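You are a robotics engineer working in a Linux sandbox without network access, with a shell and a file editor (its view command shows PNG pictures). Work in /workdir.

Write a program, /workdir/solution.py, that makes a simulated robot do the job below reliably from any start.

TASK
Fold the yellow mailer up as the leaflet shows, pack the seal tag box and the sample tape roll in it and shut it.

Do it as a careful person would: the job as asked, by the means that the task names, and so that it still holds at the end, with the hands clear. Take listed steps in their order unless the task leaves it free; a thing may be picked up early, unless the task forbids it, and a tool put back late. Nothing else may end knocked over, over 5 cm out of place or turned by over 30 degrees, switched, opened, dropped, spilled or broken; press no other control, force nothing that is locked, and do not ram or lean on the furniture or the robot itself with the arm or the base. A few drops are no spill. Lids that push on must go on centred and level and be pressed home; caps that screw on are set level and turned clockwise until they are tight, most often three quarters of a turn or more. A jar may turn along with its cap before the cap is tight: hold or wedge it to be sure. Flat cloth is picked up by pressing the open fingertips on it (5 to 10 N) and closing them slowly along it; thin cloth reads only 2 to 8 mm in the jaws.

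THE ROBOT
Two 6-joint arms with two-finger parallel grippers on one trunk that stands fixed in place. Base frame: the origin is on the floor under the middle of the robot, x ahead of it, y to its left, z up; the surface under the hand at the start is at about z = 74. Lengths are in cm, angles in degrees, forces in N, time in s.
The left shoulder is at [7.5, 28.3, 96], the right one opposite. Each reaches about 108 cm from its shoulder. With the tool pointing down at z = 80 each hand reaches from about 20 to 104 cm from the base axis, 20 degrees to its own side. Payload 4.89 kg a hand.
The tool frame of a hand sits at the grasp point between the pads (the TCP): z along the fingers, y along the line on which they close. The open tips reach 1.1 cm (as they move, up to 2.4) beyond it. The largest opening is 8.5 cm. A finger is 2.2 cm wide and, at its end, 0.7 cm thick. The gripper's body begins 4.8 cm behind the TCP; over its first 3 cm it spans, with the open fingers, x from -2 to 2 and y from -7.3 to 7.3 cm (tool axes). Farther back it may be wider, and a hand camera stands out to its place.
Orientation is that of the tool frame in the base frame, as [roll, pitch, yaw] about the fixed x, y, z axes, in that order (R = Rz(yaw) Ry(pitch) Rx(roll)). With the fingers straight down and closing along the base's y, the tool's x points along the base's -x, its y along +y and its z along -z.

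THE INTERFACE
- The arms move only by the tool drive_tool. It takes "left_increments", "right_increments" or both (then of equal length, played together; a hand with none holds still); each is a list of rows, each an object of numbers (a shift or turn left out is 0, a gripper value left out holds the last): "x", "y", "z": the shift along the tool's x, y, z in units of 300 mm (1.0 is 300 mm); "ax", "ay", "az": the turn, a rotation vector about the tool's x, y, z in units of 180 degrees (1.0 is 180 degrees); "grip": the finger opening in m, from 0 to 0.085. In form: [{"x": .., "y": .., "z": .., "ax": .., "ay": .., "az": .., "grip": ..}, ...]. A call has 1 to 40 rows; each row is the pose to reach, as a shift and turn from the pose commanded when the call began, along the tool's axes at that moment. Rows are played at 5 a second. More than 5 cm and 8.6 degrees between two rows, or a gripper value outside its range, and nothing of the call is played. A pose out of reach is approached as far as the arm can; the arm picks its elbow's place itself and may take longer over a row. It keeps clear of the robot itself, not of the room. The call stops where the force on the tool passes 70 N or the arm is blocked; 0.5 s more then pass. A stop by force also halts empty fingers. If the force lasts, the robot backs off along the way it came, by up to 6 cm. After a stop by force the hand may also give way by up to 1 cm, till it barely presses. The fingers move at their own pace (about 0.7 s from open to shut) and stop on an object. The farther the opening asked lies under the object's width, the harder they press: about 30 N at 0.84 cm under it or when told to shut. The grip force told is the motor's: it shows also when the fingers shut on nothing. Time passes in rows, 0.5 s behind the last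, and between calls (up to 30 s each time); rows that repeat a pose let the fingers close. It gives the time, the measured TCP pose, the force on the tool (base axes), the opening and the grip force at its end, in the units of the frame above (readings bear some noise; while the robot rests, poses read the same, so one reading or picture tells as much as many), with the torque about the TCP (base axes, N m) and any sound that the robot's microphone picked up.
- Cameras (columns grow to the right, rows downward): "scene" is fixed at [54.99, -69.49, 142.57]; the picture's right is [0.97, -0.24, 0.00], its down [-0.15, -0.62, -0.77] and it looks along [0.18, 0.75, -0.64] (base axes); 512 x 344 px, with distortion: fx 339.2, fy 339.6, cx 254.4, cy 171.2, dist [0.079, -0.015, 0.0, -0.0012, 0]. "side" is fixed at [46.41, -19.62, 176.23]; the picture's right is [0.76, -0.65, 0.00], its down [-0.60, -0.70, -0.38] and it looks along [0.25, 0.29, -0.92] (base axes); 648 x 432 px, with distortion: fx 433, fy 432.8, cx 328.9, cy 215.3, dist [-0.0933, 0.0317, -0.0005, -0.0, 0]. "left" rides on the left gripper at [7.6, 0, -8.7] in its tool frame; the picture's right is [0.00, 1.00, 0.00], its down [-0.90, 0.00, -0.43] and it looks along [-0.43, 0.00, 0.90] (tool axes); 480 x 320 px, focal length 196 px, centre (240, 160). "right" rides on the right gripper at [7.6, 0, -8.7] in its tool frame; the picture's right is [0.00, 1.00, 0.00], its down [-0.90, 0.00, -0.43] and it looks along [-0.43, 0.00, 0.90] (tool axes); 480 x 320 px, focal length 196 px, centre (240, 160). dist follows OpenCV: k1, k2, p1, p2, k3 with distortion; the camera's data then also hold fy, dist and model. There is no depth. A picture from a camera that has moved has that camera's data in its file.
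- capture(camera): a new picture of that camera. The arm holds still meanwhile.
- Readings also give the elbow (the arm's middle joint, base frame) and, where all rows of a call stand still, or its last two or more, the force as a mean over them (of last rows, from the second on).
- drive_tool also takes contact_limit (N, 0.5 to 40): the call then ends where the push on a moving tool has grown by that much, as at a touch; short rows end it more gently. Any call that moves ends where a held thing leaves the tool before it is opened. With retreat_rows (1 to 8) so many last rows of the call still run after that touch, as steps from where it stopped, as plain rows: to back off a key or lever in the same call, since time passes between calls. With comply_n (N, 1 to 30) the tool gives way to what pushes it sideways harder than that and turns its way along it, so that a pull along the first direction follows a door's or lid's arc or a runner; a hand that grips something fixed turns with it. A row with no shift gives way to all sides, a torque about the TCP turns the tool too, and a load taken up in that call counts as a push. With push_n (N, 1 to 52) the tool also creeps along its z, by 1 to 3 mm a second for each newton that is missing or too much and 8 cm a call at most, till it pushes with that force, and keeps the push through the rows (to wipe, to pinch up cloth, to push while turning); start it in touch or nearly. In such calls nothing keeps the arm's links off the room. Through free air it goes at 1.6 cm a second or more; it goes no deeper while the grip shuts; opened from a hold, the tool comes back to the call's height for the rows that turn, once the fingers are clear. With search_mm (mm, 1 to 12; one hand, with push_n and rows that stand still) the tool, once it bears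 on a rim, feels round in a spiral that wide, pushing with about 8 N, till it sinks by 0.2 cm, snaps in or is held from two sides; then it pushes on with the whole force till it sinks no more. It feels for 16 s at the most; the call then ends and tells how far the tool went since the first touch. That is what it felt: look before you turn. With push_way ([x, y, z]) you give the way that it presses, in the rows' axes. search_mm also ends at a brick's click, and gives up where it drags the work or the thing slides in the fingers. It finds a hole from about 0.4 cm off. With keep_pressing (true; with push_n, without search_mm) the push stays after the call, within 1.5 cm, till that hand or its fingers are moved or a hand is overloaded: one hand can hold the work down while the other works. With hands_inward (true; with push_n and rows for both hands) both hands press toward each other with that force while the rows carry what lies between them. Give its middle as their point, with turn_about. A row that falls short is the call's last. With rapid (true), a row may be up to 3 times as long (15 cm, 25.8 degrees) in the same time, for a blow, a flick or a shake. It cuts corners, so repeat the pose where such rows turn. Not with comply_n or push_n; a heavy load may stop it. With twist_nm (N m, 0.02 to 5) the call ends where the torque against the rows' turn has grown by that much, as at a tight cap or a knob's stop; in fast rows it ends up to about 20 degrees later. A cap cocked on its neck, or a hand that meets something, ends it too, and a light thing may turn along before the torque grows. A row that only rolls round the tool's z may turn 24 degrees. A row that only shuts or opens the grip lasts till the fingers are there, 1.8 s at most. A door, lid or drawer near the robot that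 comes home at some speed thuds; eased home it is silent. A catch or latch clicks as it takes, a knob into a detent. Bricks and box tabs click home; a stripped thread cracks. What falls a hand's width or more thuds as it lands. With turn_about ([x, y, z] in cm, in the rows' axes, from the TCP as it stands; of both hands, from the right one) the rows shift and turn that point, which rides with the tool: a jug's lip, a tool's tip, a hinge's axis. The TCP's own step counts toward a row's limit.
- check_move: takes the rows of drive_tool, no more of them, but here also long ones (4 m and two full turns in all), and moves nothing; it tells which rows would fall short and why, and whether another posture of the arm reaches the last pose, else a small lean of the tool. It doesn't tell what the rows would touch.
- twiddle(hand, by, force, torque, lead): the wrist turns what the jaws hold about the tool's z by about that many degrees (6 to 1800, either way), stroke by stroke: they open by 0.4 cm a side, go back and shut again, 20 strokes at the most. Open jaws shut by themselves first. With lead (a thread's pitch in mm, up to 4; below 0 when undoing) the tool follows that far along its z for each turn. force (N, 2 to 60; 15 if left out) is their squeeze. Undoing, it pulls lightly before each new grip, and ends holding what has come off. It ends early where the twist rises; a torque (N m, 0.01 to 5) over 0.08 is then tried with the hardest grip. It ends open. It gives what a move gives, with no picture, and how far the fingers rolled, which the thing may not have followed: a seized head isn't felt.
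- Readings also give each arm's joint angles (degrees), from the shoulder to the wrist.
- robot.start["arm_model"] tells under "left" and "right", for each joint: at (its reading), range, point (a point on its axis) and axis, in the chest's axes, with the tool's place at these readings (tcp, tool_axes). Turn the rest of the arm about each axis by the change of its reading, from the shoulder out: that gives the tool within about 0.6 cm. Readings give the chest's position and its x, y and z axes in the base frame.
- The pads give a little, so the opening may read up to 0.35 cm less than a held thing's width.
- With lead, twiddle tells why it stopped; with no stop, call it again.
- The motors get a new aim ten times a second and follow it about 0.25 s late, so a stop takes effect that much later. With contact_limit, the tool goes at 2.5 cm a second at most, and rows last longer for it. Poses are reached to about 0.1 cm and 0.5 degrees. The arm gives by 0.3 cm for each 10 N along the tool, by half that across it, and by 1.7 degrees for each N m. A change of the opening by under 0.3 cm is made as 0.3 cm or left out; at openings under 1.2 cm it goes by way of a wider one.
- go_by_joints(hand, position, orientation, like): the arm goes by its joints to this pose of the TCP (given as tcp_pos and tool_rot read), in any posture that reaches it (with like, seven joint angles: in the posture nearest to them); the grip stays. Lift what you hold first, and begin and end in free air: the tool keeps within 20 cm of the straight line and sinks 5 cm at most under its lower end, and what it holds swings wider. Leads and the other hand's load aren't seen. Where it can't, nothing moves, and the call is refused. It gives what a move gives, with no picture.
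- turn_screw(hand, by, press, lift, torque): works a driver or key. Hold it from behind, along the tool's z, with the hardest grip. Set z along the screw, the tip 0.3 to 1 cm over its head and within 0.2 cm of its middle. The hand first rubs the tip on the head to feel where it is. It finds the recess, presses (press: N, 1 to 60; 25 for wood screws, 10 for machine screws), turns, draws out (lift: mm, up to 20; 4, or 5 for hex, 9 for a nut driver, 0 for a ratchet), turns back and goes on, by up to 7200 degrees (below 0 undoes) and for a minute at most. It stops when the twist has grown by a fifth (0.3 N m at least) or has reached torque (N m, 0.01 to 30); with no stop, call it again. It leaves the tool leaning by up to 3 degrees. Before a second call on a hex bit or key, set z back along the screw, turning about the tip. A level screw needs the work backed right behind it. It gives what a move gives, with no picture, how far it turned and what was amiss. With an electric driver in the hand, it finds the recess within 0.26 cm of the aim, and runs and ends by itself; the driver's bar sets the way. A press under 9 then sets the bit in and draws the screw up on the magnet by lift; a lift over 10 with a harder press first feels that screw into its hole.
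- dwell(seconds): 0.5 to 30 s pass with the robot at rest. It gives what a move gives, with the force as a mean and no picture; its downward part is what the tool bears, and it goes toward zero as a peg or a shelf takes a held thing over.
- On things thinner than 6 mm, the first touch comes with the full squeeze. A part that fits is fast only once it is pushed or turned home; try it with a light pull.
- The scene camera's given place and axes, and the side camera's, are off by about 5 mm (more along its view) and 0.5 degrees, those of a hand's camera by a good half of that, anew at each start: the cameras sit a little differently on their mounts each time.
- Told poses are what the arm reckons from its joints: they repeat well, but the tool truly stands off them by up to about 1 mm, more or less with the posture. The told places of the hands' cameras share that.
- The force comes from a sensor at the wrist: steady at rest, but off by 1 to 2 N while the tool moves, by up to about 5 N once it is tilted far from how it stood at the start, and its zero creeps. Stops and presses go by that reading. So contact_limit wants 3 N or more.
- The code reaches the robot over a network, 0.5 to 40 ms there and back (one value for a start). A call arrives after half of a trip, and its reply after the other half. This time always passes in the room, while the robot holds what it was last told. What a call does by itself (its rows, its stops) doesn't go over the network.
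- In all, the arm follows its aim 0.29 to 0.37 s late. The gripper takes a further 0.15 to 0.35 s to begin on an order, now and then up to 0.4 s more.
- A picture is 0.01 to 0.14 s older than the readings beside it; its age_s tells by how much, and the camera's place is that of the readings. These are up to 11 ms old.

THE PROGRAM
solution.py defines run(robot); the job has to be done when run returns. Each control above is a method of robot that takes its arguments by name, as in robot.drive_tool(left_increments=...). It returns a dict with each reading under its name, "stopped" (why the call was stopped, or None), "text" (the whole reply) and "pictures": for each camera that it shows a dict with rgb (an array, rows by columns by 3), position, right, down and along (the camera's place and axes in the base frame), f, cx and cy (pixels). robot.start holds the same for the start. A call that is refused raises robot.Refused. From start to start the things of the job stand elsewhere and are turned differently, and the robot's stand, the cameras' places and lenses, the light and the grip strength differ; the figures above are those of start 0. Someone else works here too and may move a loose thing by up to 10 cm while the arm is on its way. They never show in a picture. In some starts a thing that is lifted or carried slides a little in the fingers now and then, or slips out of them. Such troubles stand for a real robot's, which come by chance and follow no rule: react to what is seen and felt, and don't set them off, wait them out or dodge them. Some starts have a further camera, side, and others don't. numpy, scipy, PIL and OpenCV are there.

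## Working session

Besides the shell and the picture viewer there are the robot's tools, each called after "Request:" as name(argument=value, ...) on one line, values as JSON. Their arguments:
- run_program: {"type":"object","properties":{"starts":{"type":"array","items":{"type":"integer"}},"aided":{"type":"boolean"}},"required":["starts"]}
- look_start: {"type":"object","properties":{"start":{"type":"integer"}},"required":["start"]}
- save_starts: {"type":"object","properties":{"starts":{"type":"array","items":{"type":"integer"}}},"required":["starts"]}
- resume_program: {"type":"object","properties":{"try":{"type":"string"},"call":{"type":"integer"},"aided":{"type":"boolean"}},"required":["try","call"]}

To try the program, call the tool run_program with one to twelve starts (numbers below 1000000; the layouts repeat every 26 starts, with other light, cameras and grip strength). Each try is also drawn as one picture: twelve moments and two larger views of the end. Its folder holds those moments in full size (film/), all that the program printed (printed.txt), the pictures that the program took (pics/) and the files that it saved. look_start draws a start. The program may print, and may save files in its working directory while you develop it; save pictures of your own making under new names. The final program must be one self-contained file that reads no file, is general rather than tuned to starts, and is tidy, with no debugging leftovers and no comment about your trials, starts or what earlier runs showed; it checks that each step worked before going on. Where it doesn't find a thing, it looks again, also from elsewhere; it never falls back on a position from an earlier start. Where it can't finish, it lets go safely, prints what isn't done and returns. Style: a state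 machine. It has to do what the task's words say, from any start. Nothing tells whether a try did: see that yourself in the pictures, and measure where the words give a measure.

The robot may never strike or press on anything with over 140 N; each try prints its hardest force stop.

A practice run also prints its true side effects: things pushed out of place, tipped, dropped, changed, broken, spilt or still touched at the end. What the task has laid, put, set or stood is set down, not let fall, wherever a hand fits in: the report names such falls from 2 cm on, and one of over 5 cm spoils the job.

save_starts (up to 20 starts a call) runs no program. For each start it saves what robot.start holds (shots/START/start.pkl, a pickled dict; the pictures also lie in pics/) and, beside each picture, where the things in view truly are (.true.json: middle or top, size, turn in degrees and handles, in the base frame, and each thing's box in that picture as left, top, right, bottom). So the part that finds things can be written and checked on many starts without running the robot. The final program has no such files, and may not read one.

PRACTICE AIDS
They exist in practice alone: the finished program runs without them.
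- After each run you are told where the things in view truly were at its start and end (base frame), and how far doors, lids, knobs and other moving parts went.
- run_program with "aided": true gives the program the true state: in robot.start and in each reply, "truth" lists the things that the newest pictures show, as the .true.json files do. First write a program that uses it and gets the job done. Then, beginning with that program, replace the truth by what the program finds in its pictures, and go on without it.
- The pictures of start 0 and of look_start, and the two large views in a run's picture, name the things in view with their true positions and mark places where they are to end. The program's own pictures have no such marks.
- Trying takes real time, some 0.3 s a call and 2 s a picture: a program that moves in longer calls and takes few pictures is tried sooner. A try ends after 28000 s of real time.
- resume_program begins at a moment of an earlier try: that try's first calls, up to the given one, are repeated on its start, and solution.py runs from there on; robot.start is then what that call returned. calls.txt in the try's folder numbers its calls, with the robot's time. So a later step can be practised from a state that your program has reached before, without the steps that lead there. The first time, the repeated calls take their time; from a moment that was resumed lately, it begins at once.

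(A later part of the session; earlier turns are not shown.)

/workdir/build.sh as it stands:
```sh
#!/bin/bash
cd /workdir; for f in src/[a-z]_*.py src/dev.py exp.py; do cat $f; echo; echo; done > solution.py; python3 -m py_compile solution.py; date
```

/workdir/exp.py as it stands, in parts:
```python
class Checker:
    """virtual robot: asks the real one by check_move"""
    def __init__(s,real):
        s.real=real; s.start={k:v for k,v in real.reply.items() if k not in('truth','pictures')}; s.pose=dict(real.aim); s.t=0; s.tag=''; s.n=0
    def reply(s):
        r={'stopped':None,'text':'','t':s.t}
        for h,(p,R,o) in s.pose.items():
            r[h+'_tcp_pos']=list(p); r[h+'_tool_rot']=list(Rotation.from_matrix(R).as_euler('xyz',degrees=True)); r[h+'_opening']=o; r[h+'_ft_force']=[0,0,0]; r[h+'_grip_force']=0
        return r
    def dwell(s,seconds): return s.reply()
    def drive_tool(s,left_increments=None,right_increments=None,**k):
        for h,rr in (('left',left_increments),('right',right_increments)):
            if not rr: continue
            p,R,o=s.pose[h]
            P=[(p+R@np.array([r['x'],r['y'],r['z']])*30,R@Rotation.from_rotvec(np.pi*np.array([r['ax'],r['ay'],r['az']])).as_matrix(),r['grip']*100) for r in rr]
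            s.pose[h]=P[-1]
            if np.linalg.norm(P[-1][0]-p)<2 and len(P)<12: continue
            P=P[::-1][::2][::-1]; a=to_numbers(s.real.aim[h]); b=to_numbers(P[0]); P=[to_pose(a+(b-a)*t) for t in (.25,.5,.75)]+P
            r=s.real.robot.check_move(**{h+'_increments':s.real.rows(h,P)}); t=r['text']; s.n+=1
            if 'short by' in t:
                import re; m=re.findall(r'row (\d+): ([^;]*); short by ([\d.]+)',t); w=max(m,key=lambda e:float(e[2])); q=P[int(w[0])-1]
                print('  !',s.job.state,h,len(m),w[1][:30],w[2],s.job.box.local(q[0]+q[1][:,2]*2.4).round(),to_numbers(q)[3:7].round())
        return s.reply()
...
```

```bash
cd /workdir; cat src/c_vision.py; cat lg lgs
```

```text
def hand_parts(opening, own):
    """Boxes, in the tool's axes, that enclose a hand; its own camera sees only the fingers."""
    half, tip = opening / 2, tip_reach(opening)
    parts = []
    for side in (-1, 1):
        parts += [((-1.2, 1.2), (side * (half - 0.1), side * (half + 1.0)), (tip - 4, tip + 0.1)),
                  ((-1.4, 1.4), (side * (half - 0.6), side * (half + 3.4)), (tip - 7, tip - 3.3)),
                  ((-2, 2), (0, side * 7.5), (-9, -4.5))]
    if not own:
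        parts += [((-6.5, 10), (-4.6, 4.6), (-12, -7.8))]
        parts += [((-5, 5), (-5, 5), (z - 8, z)) for z in (-8, -16, -24)]
    return [np.array(list(product(*part))) for part in parts]


def filled(polygons, shape):
    mask = np.zeros(shape, np.uint8)
    for polygon in polygons:
        cv2.fillPoly(mask, [np.round(np.clip(polygon, -3000, 3000) * 8).astype(np.int32)], 1, shift=3)
    return mask > 0


def sample(image, pixels):
    pixels = pixels.astype(np.float32)
    return cv2.remap(image.astype(np.float32), pixels[..., 0], pixels[..., 1], cv2.INTER_LINEAR)


def grown(mask, pixels):
    return cv2.dilate(mask.astype(np.uint8), np.ones((2 * pixels + 1,) * 2, np.uint8)) > 0


def solid(mask):
    """The mask with its cracks and holes filled."""
    outlines = cv2.findContours(grown(mask, 2).astype(np.uint8), cv2.RETR_EXTERNAL, cv2.CHAIN_APPROX_SIMPLE)[0]
    return ~grown(cv2.drawContours(np.zeros(mask.shape, np.uint8), outlines, -1, 1, cv2.FILLED) == 0, 2)


class View:
    """A picture of a hand's camera, split into the colours that matter."""

    def __init__(self, hand, picture, mount, hands):
        self.hand, self.mount = hand, mount
        self.position = np.array(picture['position'], float)
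        self.axes = np.array([picture[key] for key in ('right', 'down', 'along')], float)
        self.focal, self.centre = picture['f'], vec(picture['cx'], picture['cy']) - 0.5
        red, green, blue = cv2.split(cv2.GaussianBlur(np.asarray(picture['rgb'], np.float32), (0, 0), 0.7) + 2)
        self.size = red.shape
        self.known = ~grown(self.hidden_by(hands), 2)
        self.contrast = {'yellow': green - 2 * blue, 'cool': blue - 0.75 * red, 'brown': red - 1.2 * green}
        cool = (self.contrast['cool'] > 0) & (blue > 25)
        self.colour = {'yellow': (self.contrast['yellow'] > 0) & (red < 1.7 * green) & (red > green), 'cool': cool,
                       'teal': cool & (green > 1.2 * red) & (green < 1.35 * blue) & (blue < 1.25 * green),
                       'purple': cool & (blue > 1.35 * green) & (red > 1.2 * green),
                       'brown': (self.contrast['brown'] > 0) & (green < 1.8 * blue) & (green > 1.1 * blue)}
        self.lacks = {'yellow': self.known & ~solid(self.colour['yellow']), 'cool': self.known & ~cool}

    def hidden_by(self, hands):
        hulls = []
        for hand, (position, axes, opening) in hands.items():
            for part in hand_parts(opening, hand == self.hand):
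                corners = position + part @ axes.T
                if ((corners - self.position) @ self.axes[2]).min() > 1.5:
                    hulls.append(cv2.convexHull(self.project(corners).astype(np.float32))[:, 0])
        return filled(hulls, self.size)

    def camera(self, mount=None):
        """The camera's place and axes, given how it sits off its mount: three shifts, three turns."""
        mount = self.mount if mount is None else mount
        return self.position + mount[:3] @ self.axes, cv2.Rodrigues(np.radians(mount[3:]))[0] @ self.axes

    def project(self, points, mount=None):
        position, axes = self.camera(mount)
        local = (points - position) @ axes.T
        return self.centre + self.focal * local[..., :2] / np.maximum(local[..., 2:], 1.0)

    def rays(self, pixels):
        slopes = (np.asarray(pixels, float) - self.centre) / self.focal
        return np.concatenate([slopes, np.ones_like(slopes[..., :1])], axis=-1) @ self.camera()[1]

    def ground(self, pixels, height=0.0):
        """Where these pixels' rays meet a level plane this far above the table."""
        position, rays = self.camera()[0], self.rays(pixels)
        return position + rays * (TABLE_Z + height - position[2]) / np.minimum(rays[..., 2:], -0.05)

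    def patches(self, colour, height):
        """Each patch of this colour: its area in square cm and its middle, were it at this height."""
        mask = self.colour[colour] & self.known
        count, labels, stats, middles = cv2.connectedComponentsWithStats(grown(mask, 2).astype(np.uint8))
        for k in range(1, count):
            a, b, c = self.ground(middles[k] + np.array([[0, 0], [1, 0], [0, 1]]), height)
            yield (mask & (labels == k)).sum() * np.linalg.norm(np.cross(b - a, c - a)), a


def rim_gaps(view, colour, polygons, reach):
    """Places on the outline of these polygons, and how far outward of each the colour ends."""
    first = np.concatenate(polygons)
    ends = np.cumsum([len(polygon) for polygon in polygons])
    following = np.concatenate([np.roll(np.arange(end - len(p), end), -1) for end, p in zip(ends, polygons)])
    sides = first[following] - first
    lengths = np.linalg.norm(sides, axis=1) + 1e-9
    counts = np.clip(np.round(lengths / 4), 1, 60).astype(int)
    index = np.repeat(np.arange(len(first)), counts)
    share = np.concatenate([(np.arange(count) + 0.5) / count for count in counts])[:, None]
    points = first[index] + share * sides[index]
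    normals = (sides[:, ::-1] * (1, -1) / lengths[:, None])[index]
    mask = filled(polygons, view.size)
    around = sample(mask, points[:, None] + vec(-4, -2, 2, 4)[:, None] * normals[:, None])
    outward = around[:, :2].mean(1) - around[:, 2:].mean(1)
    normals *= np.sign(outward)[:, None]
    offsets = np.arange(-reach - 2.5, reach + 2.6, 0.5)
    line = points[:, None] + offsets[:, None] * normals[:, None]
    level, known = sample(view.contrast[colour], line), sample(view.known, line) > 0.99
    inner, here, after, outer = level[:, :-10], level[:, 5:-5], level[:, 6:-4], level[:, 10:]
    middle = (inner + outer) / 2
    drops = (inner > 0) & (outer < 0) & (here >= middle) & (np.c_[here[:, 1:] < middle[:, 1:], after[:, -1] < 0])
    drops &= known[:, :-10] & known[:, 10:]
    row, best = np.arange(len(points)), np.where(drops, np.abs(offsets[5:-5]), np.inf).argmin(1)
    part = np.clip((here - middle)[row, best] / np.maximum((here - after)[row, best], 1e-3), 0, 1)
    good = drops[row, best] & (np.abs(outward) > 0.85)
    return index[good], following[index][good], share[good], normals[good], (offsets[5:-5][best] + part / 2)[good]


def align(views, colour, outline, start, slack, reaches):
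    """Varies the values till outline(values, view) lies on the colour's rim in all views."""
    start, slack = np.array(start, float), np.array(slack, float)
    values = start.copy()
    for reach in reaches:
        slopes, gaps = [], []
        for view in views:
            polygons = outline(values, view)
            first, second, share, normals, gap = rim_gaps(view, colour, polygons, reach)
            moves = np.array([np.concatenate(outline(values + nudge, view)) - np.concatenate(polygons)
                              for nudge in np.diag(slack / 1000)]) * 1000
            slopes.append(((moves[:, first] * (1 - share) + moves[:, second] * share) * normals).sum(2).T)
            gaps.append(gap)
        slopes, gaps = np.concatenate(slopes), np.concatenate(gaps)
        change = np.zeros(len(values))
        for _ in range(5):
            weighted = slopes.T / (1 + (4 * (gaps - slopes @ change) / reach) ** 2) / reach
            change = np.linalg.solve(weighted @ slopes + np.eye(len(values)), weighted @ gaps + (start - values) / slack)
        values += change * slack
    return values


def agreement(views, colour, outline, values):
    """The share of the thing's outline and of the colour around it that coincide, where they can be seen."""
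    both = either = 0
    for view in views:
        drawn = filled(outline(values, view), view.size)
        seen = view.colour[colour] & view.known & grown(drawn, max(3, int(np.sqrt(drawn.sum()) / 4)))
        both += (seen & drawn).sum()
        either += (seen | drawn & view.lacks[colour]).sum()
    return both / max(either, 50)


def mailer_faces(frame, folds, eye):
    """The corners of each panel's face that is turned to the eye."""
    faces = []
    for name, (_, _, _, corners) in PANELS.items():
        axes, shift = placement(name, folds)
        corners = frame.world(np.array(corners) @ axes[:, :2].T + HINGE_Z * axes[:, 2] + shift)
        normal = frame.axes @ axes[:, 2]
        faces.append(corners + HINGE_Z * np.tanh(10 * normal @ unit(eye - corners[0])) * normal)
    return faces


def mailer_outline(folds, free=()):
    """The mailer's outline as a function of x, y, yaw and the angles of the free creases."""
    def outline(values, view, mount=None):
        bent = {**folds, **dict(zip(free, values[3:]))}
        return [view.project(face, mount) for face in mailer_faces(Frame(*values[:3]), bent, view.position)]
    return outline


def fit_mailer(views, guess, folds, free=(), reaches=(12, 8, 5, 3, 3)):
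    """Refines a guess of the mailer's place. Gives its frame, its folds and the agreement."""
    outline = mailer_outline(folds, free)
    start = [guess.x, guess.y, guess.yaw, *(folds.get(name, 0) for name in free)]
    values = align(views, 'yellow', outline, start, [5, 5, 20] + [6] * len(free), reaches)
    return Frame(*values[:3]), {**folds, **dict(zip(free, values[3:]))}, agreement(views, 'yellow', outline, values)


def read_mailer(views, guess, folds, free, doubts):
    """As fit_mailer, but the free creases are first tried at angles near those expected, and each doubt,
    a group of creases that bend alike, at all angles."""
    frame, folds = fit_mailer(views, guess, folds)[0], dict(folds)
    trials = [([name], folds.get(name, 0.0) + np.arange(-15, 16, 3)) for name in free if [name] not in doubts]
    for names, angles in trials + [(names, np.arange(-45, 106, 5)) for names in doubts]:
        expected = folds.get(names[0], 0.0)
        if names[0] not in free:
            angles = angles[abs(angles - expected) > 12]

        def merit(angle):
            outline = mailer_outline({**folds, **dict.fromkeys(names, angle)})
            return agreement(views, 'yellow', outline, (frame.x, frame.y, frame.yaw)) - abs(angle - expected) / 15000
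        folds.update(dict.fromkeys(names, max([expected, *angles], key=merit)))
    return fit_mailer(views, frame, folds, free)


def search_mailer(views, folds, free=()):
    """Finds the mailer wherever it lies and however it is turned."""
    outline = mailer_outline(folds)

    def middle(masks):
        pixels = [np.argwhere(mask[::3, ::3] & view.known[::3, ::3])[:, ::-1] * 3 for view, mask in zip(views, masks)]
        points = np.concatenate([view.ground(some) for view, some in zip(views, pixels)])
        return points[:, :2].mean(0) if len(points) > 20 else None
    target = middle([grown(~grown(~view.colour['yellow'], 6), 9) & view.colour['yellow'] for view in views])
    if target is None:
        return None, folds, 0.0
    tries = []
    for yaw in range(-180, 180, 15):
        values = vec(*target, yaw)
        for _ in range(3):
            drawn = middle([filled(outline(values, view), view.size) for view in views])
            values[:2] += 0 if drawn is None else target - drawn
        tries.append((agreement(views, 'yellow', outline, values), Frame(*values)))
    tries.sort(key=lambda entry: -entry[0])
    fits = [fit_mailer(views, frame, folds, free, (20, 20, 12, 8, 5, 3, 3)) for _, frame in tries[:5]]
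    return max(fits, key=lambda fit: fit[2])


def calibrate(views, frame):
    """Finds how the cameras sit on their mounts from several views of the flat blank."""
    flat = mailer_outline({})
    own = {hand: slice(3 + 6 * k, 9 + 6 * k) for k, hand in enumerate(HANDS)}
    values = align(views, 'yellow', lambda values, view: flat(values, view, values[own[view.hand]]),
                   [frame.x, frame.y, frame.yaw] + [0] * 12, [5, 5, 20] + [0.3] * 12, (8, 5, 3, 2, 2))
    return Frame(*values[:3]), {hand: values[own[hand]] for hand in HANDS}


def table_edge(views):
    """The table's front edge as a frame on it, square to it; None where too little of it shows."""
    xs, ys = np.arange(40, 80, 0.1), np.arange(-40.0, 40.0)
    grid = np.stack([*np.meshgrid(xs, ys), np.full((len(ys), len(xs)), TABLE_Z)], axis=-1)
    found = []
    for view in views:
        pixels = view.project(grid)
        brown, level = sample(view.colour['brown'] & view.known, pixels), sample(view.contrast['brown'], pixels)
        floor = sample(view.known & ~view.colour['yellow'], pixels) * (level < 0)
        for y, table, beyond, rise in zip(ys, brown, floor, level):
            k = np.convolve(table > 0.5, np.ones(15), 'valid').argmax()
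            if k > 20 and table[k:k + 15].mean() > 0.8 and beyond[k - 20:k - 5].mean() > 0.95:
                found.append((y, xs[k - 8] + 0.1 * (rise[k - 8:k + 8] < rise[[k - 8, k + 8]].mean()).sum() - 0.05))
    if len(found) < 25:
        return None
    y, x = np.array(found).T
    slope, middle = 0.0, np.median(x)
    for width in (2, 1, 0.5, 0.3):
        slope, middle = np.polyfit(y, x, 1, w=1 / (1 + ((x - middle - slope * y) / width) ** 2))
    return Frame(middle, 0, SQUARE - np.degrees(np.arctan(slope)))


class Item:
    """A thing to pack: an upright prism, solid or hollow, that is known by its colour."""

    def __init__(self, name, hand, colour, footprint, height, bore=0.0):
        self.name, self.hand, self.colour, self.height, self.bore = name, hand, colour, height, bore
        self.footprint = np.c_[footprint, np.zeros(len(footprint))]
        self.width = np.ptp(self.footprint[:, 0])
        self.radius = np.linalg.norm(self.footprint, axis=1).max()
        self.round = bore > 0
        self.frame = None

    def outline(self, values, view):
        frame = Frame(*values)
        low, high, inner = (view.project(frame.world(self.footprint * scale + rise * UP))
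                            for scale, rise in ((1, 0), (1, self.height), (self.bore / self.width, self.height)))
        if not self.round:
            return [high] + [np.array([low[k - 1], low[k], high[k], high[k - 1]]) for k in range(len(low))]
        near = frame.local(view.position)
        return [np.array([rim[k - 1], rim[k], high[k], high[k - 1]]) for k in range(len(low)) for rim in (inner, low)
                if rim is inner or (self.footprint[k] + self.footprint[k - 1]) @ near > 0]

    def sightings(self, views):
        """Where patches of its colour and about its size show."""
        return [(view, place) for view in views for area, place in view.patches(self.colour, self.height)
                if 4 < area < 90 and place[0] < FAR_LIMIT]

    def find(self, views):
        """The frame in which it lies flat, or None."""
        fits = [(0.0, None)]
        for view, place in self.sightings(views):
            for yaw in [SQUARE] if self.round else range(-180, 0, 30):
                values = align([view], 'cool', self.outline, [*place[:2], yaw], [3, 3, 0.01 if self.round else 40],
                               (10, 8, 6, 4, 3, 2))
                fits.append((agreement([view], 'cool', self.outline, values), Frame(*values[:2], values[2] % 180 - 180)))
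        score, frame = max(fits, key=lambda fit: fit[0])
        self.score = score
        return frame if score > 0.65 else None


def things_to_pack():
    ring = [(2.8 * cos(angle), 2.8 * sin(angle)) for angle in range(0, 360, 30)]
    return [Item('sample tape roll', 'right', 'purple', ring, 1.8, bore=3.3),
            Item('seal tag box', 'left', 'teal', mirrored([(2.3, -3.6), (2.3, 3.6)]), 1.7)]
#!/bin/bash
grep -v -e 'stops so far' -e 'joints allow' -e 'out of reach, appr' runs/$1/log.txt | sed -e 's/ L \[/ L[/; s/\. / /g; s/\.\]/]/g; s/  */ /g; s/stopped in //; s/; the commanded pose is now the measured one//; s/(the readings.*//' | cut -c1-${2:-150}
#!/usr/bin/env python3
import sys,re,glob
for pat in sys.argv[1:]:
  for d in sorted(glob.glob('/workdir/runs/'+pat)):
    out=[]
    for l in open(d+'/log.txt'):
        l=l.strip()
        if l.startswith('=='):
            w=l.split()
            if w[1]!='survey': out.append(w[1]+(w[2] if w[2] in('1','-1') else ''))
        elif l.startswith('*'):
            m=re.match(r'\*(\d+) \w+ (0\.\d+)',l)
            if m and float(m.group(2))<.9: out.append('[look%s %s]'%m.groups())
        elif l.startswith('STOP'):
            if 'as much as was asked' not in l: out.append('[STOP %s]'%re.sub(r'stopped in |; the comm.*','',l[5:])[:70])
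        elif l.startswith('#'):
            if 'click' not in l and 'stops so far' not in l and 'joints allow' not in l: out.append('[%s]'%re.sub(r'out of reach, approached as far as the arm can: ','',l[2:])[:130])
        elif re.match(r'\w+: |Not done|The ',l): out.append('<%s>'%l[:90])
    print(d.split('/')[-1],' '.join(out)); print()
```

```bash
cd /workdir; sed -i 's/^    """virtual robot: asks the real one by check_move"""/&\n    Refused=Exception/' src/x_check.txt; cp src/x_check.txt exp.py; ./build.sh; head -5 exp.py
```

```text
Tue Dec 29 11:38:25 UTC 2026
class Checker:
    """virtual robot: asks the real one by check_move"""
    Refused=Exception
    def __init__(s,real):
        s.real=real; s.start={k:v for k,v in real.reply.items() if k not in('truth','pictures')}; s.pose=dict(real.aim); s.t=0; s.tag=''; s.n=0
```

Request:
run_program(starts=[0], aided=true)

```text
start 0: the program ran to its end; ended at 17 s after 434 calls; force stops 0; side effects: none; picture: runs/041_start0/film.png
truly, at the start (base frame, cm): yellow mailer middle [67.0, 7.3, 74.1], turned -107.0 degrees; seal tag box middle [75.3, 41.8, 74.8], turned -149.0 degrees; yellow mailer inside top [67.4, 7.2, 74.3], turned -107.0 degrees; sample tape roll middle [71.8, -32.8, 74.9], turned -80.0 degrees; yellow mailer right inner wall middle [61.6, -11.0, 74.1], turned to -0.0 degrees (shut 90.0, open 0.0); yellow mailer right wall top middle [62.5, -7.8, 74.1], turned to -0.0 degrees (shut 90.0, open 0.0); yellow mailer right front ear middle [56.1, -1.2, 74.1], turned to -0.0 degrees (shut 90.0, open 0.0); yellow mailer right outer wall middle [63.5, -4.6, 74.1], turned to -0.0 degrees (shut 90.0, open 0.0); yellow mailer left front ear middle [62.5, 20.4, 74.1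], turned to -0.0 degrees (shut 90.0, open 0.0); yellow mailer right back ear middle [71.6, -5.7, 74.1], turned to 0.0 degrees (shut 90.0, open 0.0); yellow mailer left inner wall middle [72.5, 25.6, 74.1], turned to -0.0 degrees (shut 90.0, open 0.0); yellow mailer left wall top middle [71.5, 22.5, 74.1], turned to -0.0 degrees (shut 90.0, open 0.0); yellow mailer left outer wall middle [70.6, 19.2, 74.1], turned to -0.0 degrees (shut 90.0, open 0.0); yellow mailer front wall middle [59.2, 9.7, 74.1], turned to 0.0 degrees (shut 90.0, open 0.0); yellow mailer right lid wing middle [79.7, -7.3, 74.1], turned to 0.0 degrees (shut 90.0, open 0.0); yellow mailer back wall middle [74.9, 5.0, 74.1], turned to -0.0 degrees (shut 90.0, open 0.0)
truly, at the end (base frame, cm): yellow mailer middle [67.0, 7.3, 74.1], turned -107.0 degrees; seal tag box middle [75.3, 41.8, 74.8], turned -149.0 degrees; yellow mailer inside top [67.4, 7.2, 74.3], turned -107.0 degrees; sample tape roll middle [71.8, -32.8, 74.9], turned -80.0 degrees; yellow mailer right inner wall middle [61.6, -11.0, 74.1], turned to -0.0 degrees (shut 90.0, open 0.0); yellow mailer right wall top middle [62.5, -7.8, 74.1], turned to -0.0 degrees (shut 90.0, open 0.0); yellow mailer right front ear middle [56.1, -1.2, 74.1], turned to -0.0 degrees (shut 90.0, open 0.0); yellow mailer right outer wall middle [63.5, -4.6, 74.1], turned to -0.0 degrees (shut 90.0, open 0.0); yellow mailer left front ear middle [62.5, 20.4, 74.1], turned to -0.0 degrees (shut 90.0, open 0.0); yellow mailer right back ear middle [71.6, -5.7, 74.1], turned to 0.0 degrees (shut 90.0, open 0.0); yellow mailer left inner wall middle [72.5, 25.6, 74.1], turned to -0.0 degrees (shut 90.0, open 0.0); yellow mailer left wall top middle [71.5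, 22.5, 74.1], turned to -0.0 degrees (shut 90.0, open 0.0); yellow mailer left outer wall middle [70.6, 19.2, 74.1], turned to -0.0 degrees (shut 90.0, open 0.0); yellow mailer front wall middle [59.2, 9.7, 74.1], turned to 0.0 degrees (shut 90.0, open 0.0); yellow mailer right lid wing middle [79.7, -7.3, 74.1], turned to 0.0 degrees (shut 90.0, open 0.0); yellow mailer back wall middle [74.9, 5.0, 74.1], turned to -0.0 degrees (shut 90.0, open 0.0)
truly, parts that move: yellow mailer right inner wall turns from 90 (shut) to 0 (open) degrees: -0 at the start, -0 to -0 on the way, -0 at the end; yellow mailer right wall top turns from 90 (shut) to 0 (open) degrees: -0 at the start, -0 to -0 on the way, -0 at the end; yellow mailer right front ear turns from 90 (shut) to 0 (open) degrees: -0 at the start, -0 to -0 on the way, -0 at the end; yellow mailer right outer wall turns from 90 (shut) to 0 (open) degrees: -0 at the start, -0 to -0 on the way, -0 at the end; yellow mailer left front ear turns from 90 (shut) to 0 (open) degrees: -0 at the start, -0 to -0 on the way, -0 at the end; yellow mailer right back ear turns from 90 (shut) to 0 (open) degrees: 0 at the start, 0 to 0 on the way, 0 at the end; yellow mailer left inner wall turns from 90 (shut) to 0 (open) degrees: -0 at the start, -0 to -0 on the way, -0 at the end; yellow mailer left wall top turns from 90 (shut) to 0 (open) degrees: -0 at the start, -0 to -0 on the way, -0 at the end
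```

```bash
cd /workdir; cat runs/041_start0/log.txt | cut -c1-160 | head -70
```

```text
EDGE 52.6
EDGE 64.5
The mailer is folded, packed and shut.
```

```bash
cd /workdir; : > exp.py; ./build.sh
```

```text
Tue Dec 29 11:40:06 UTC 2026
```

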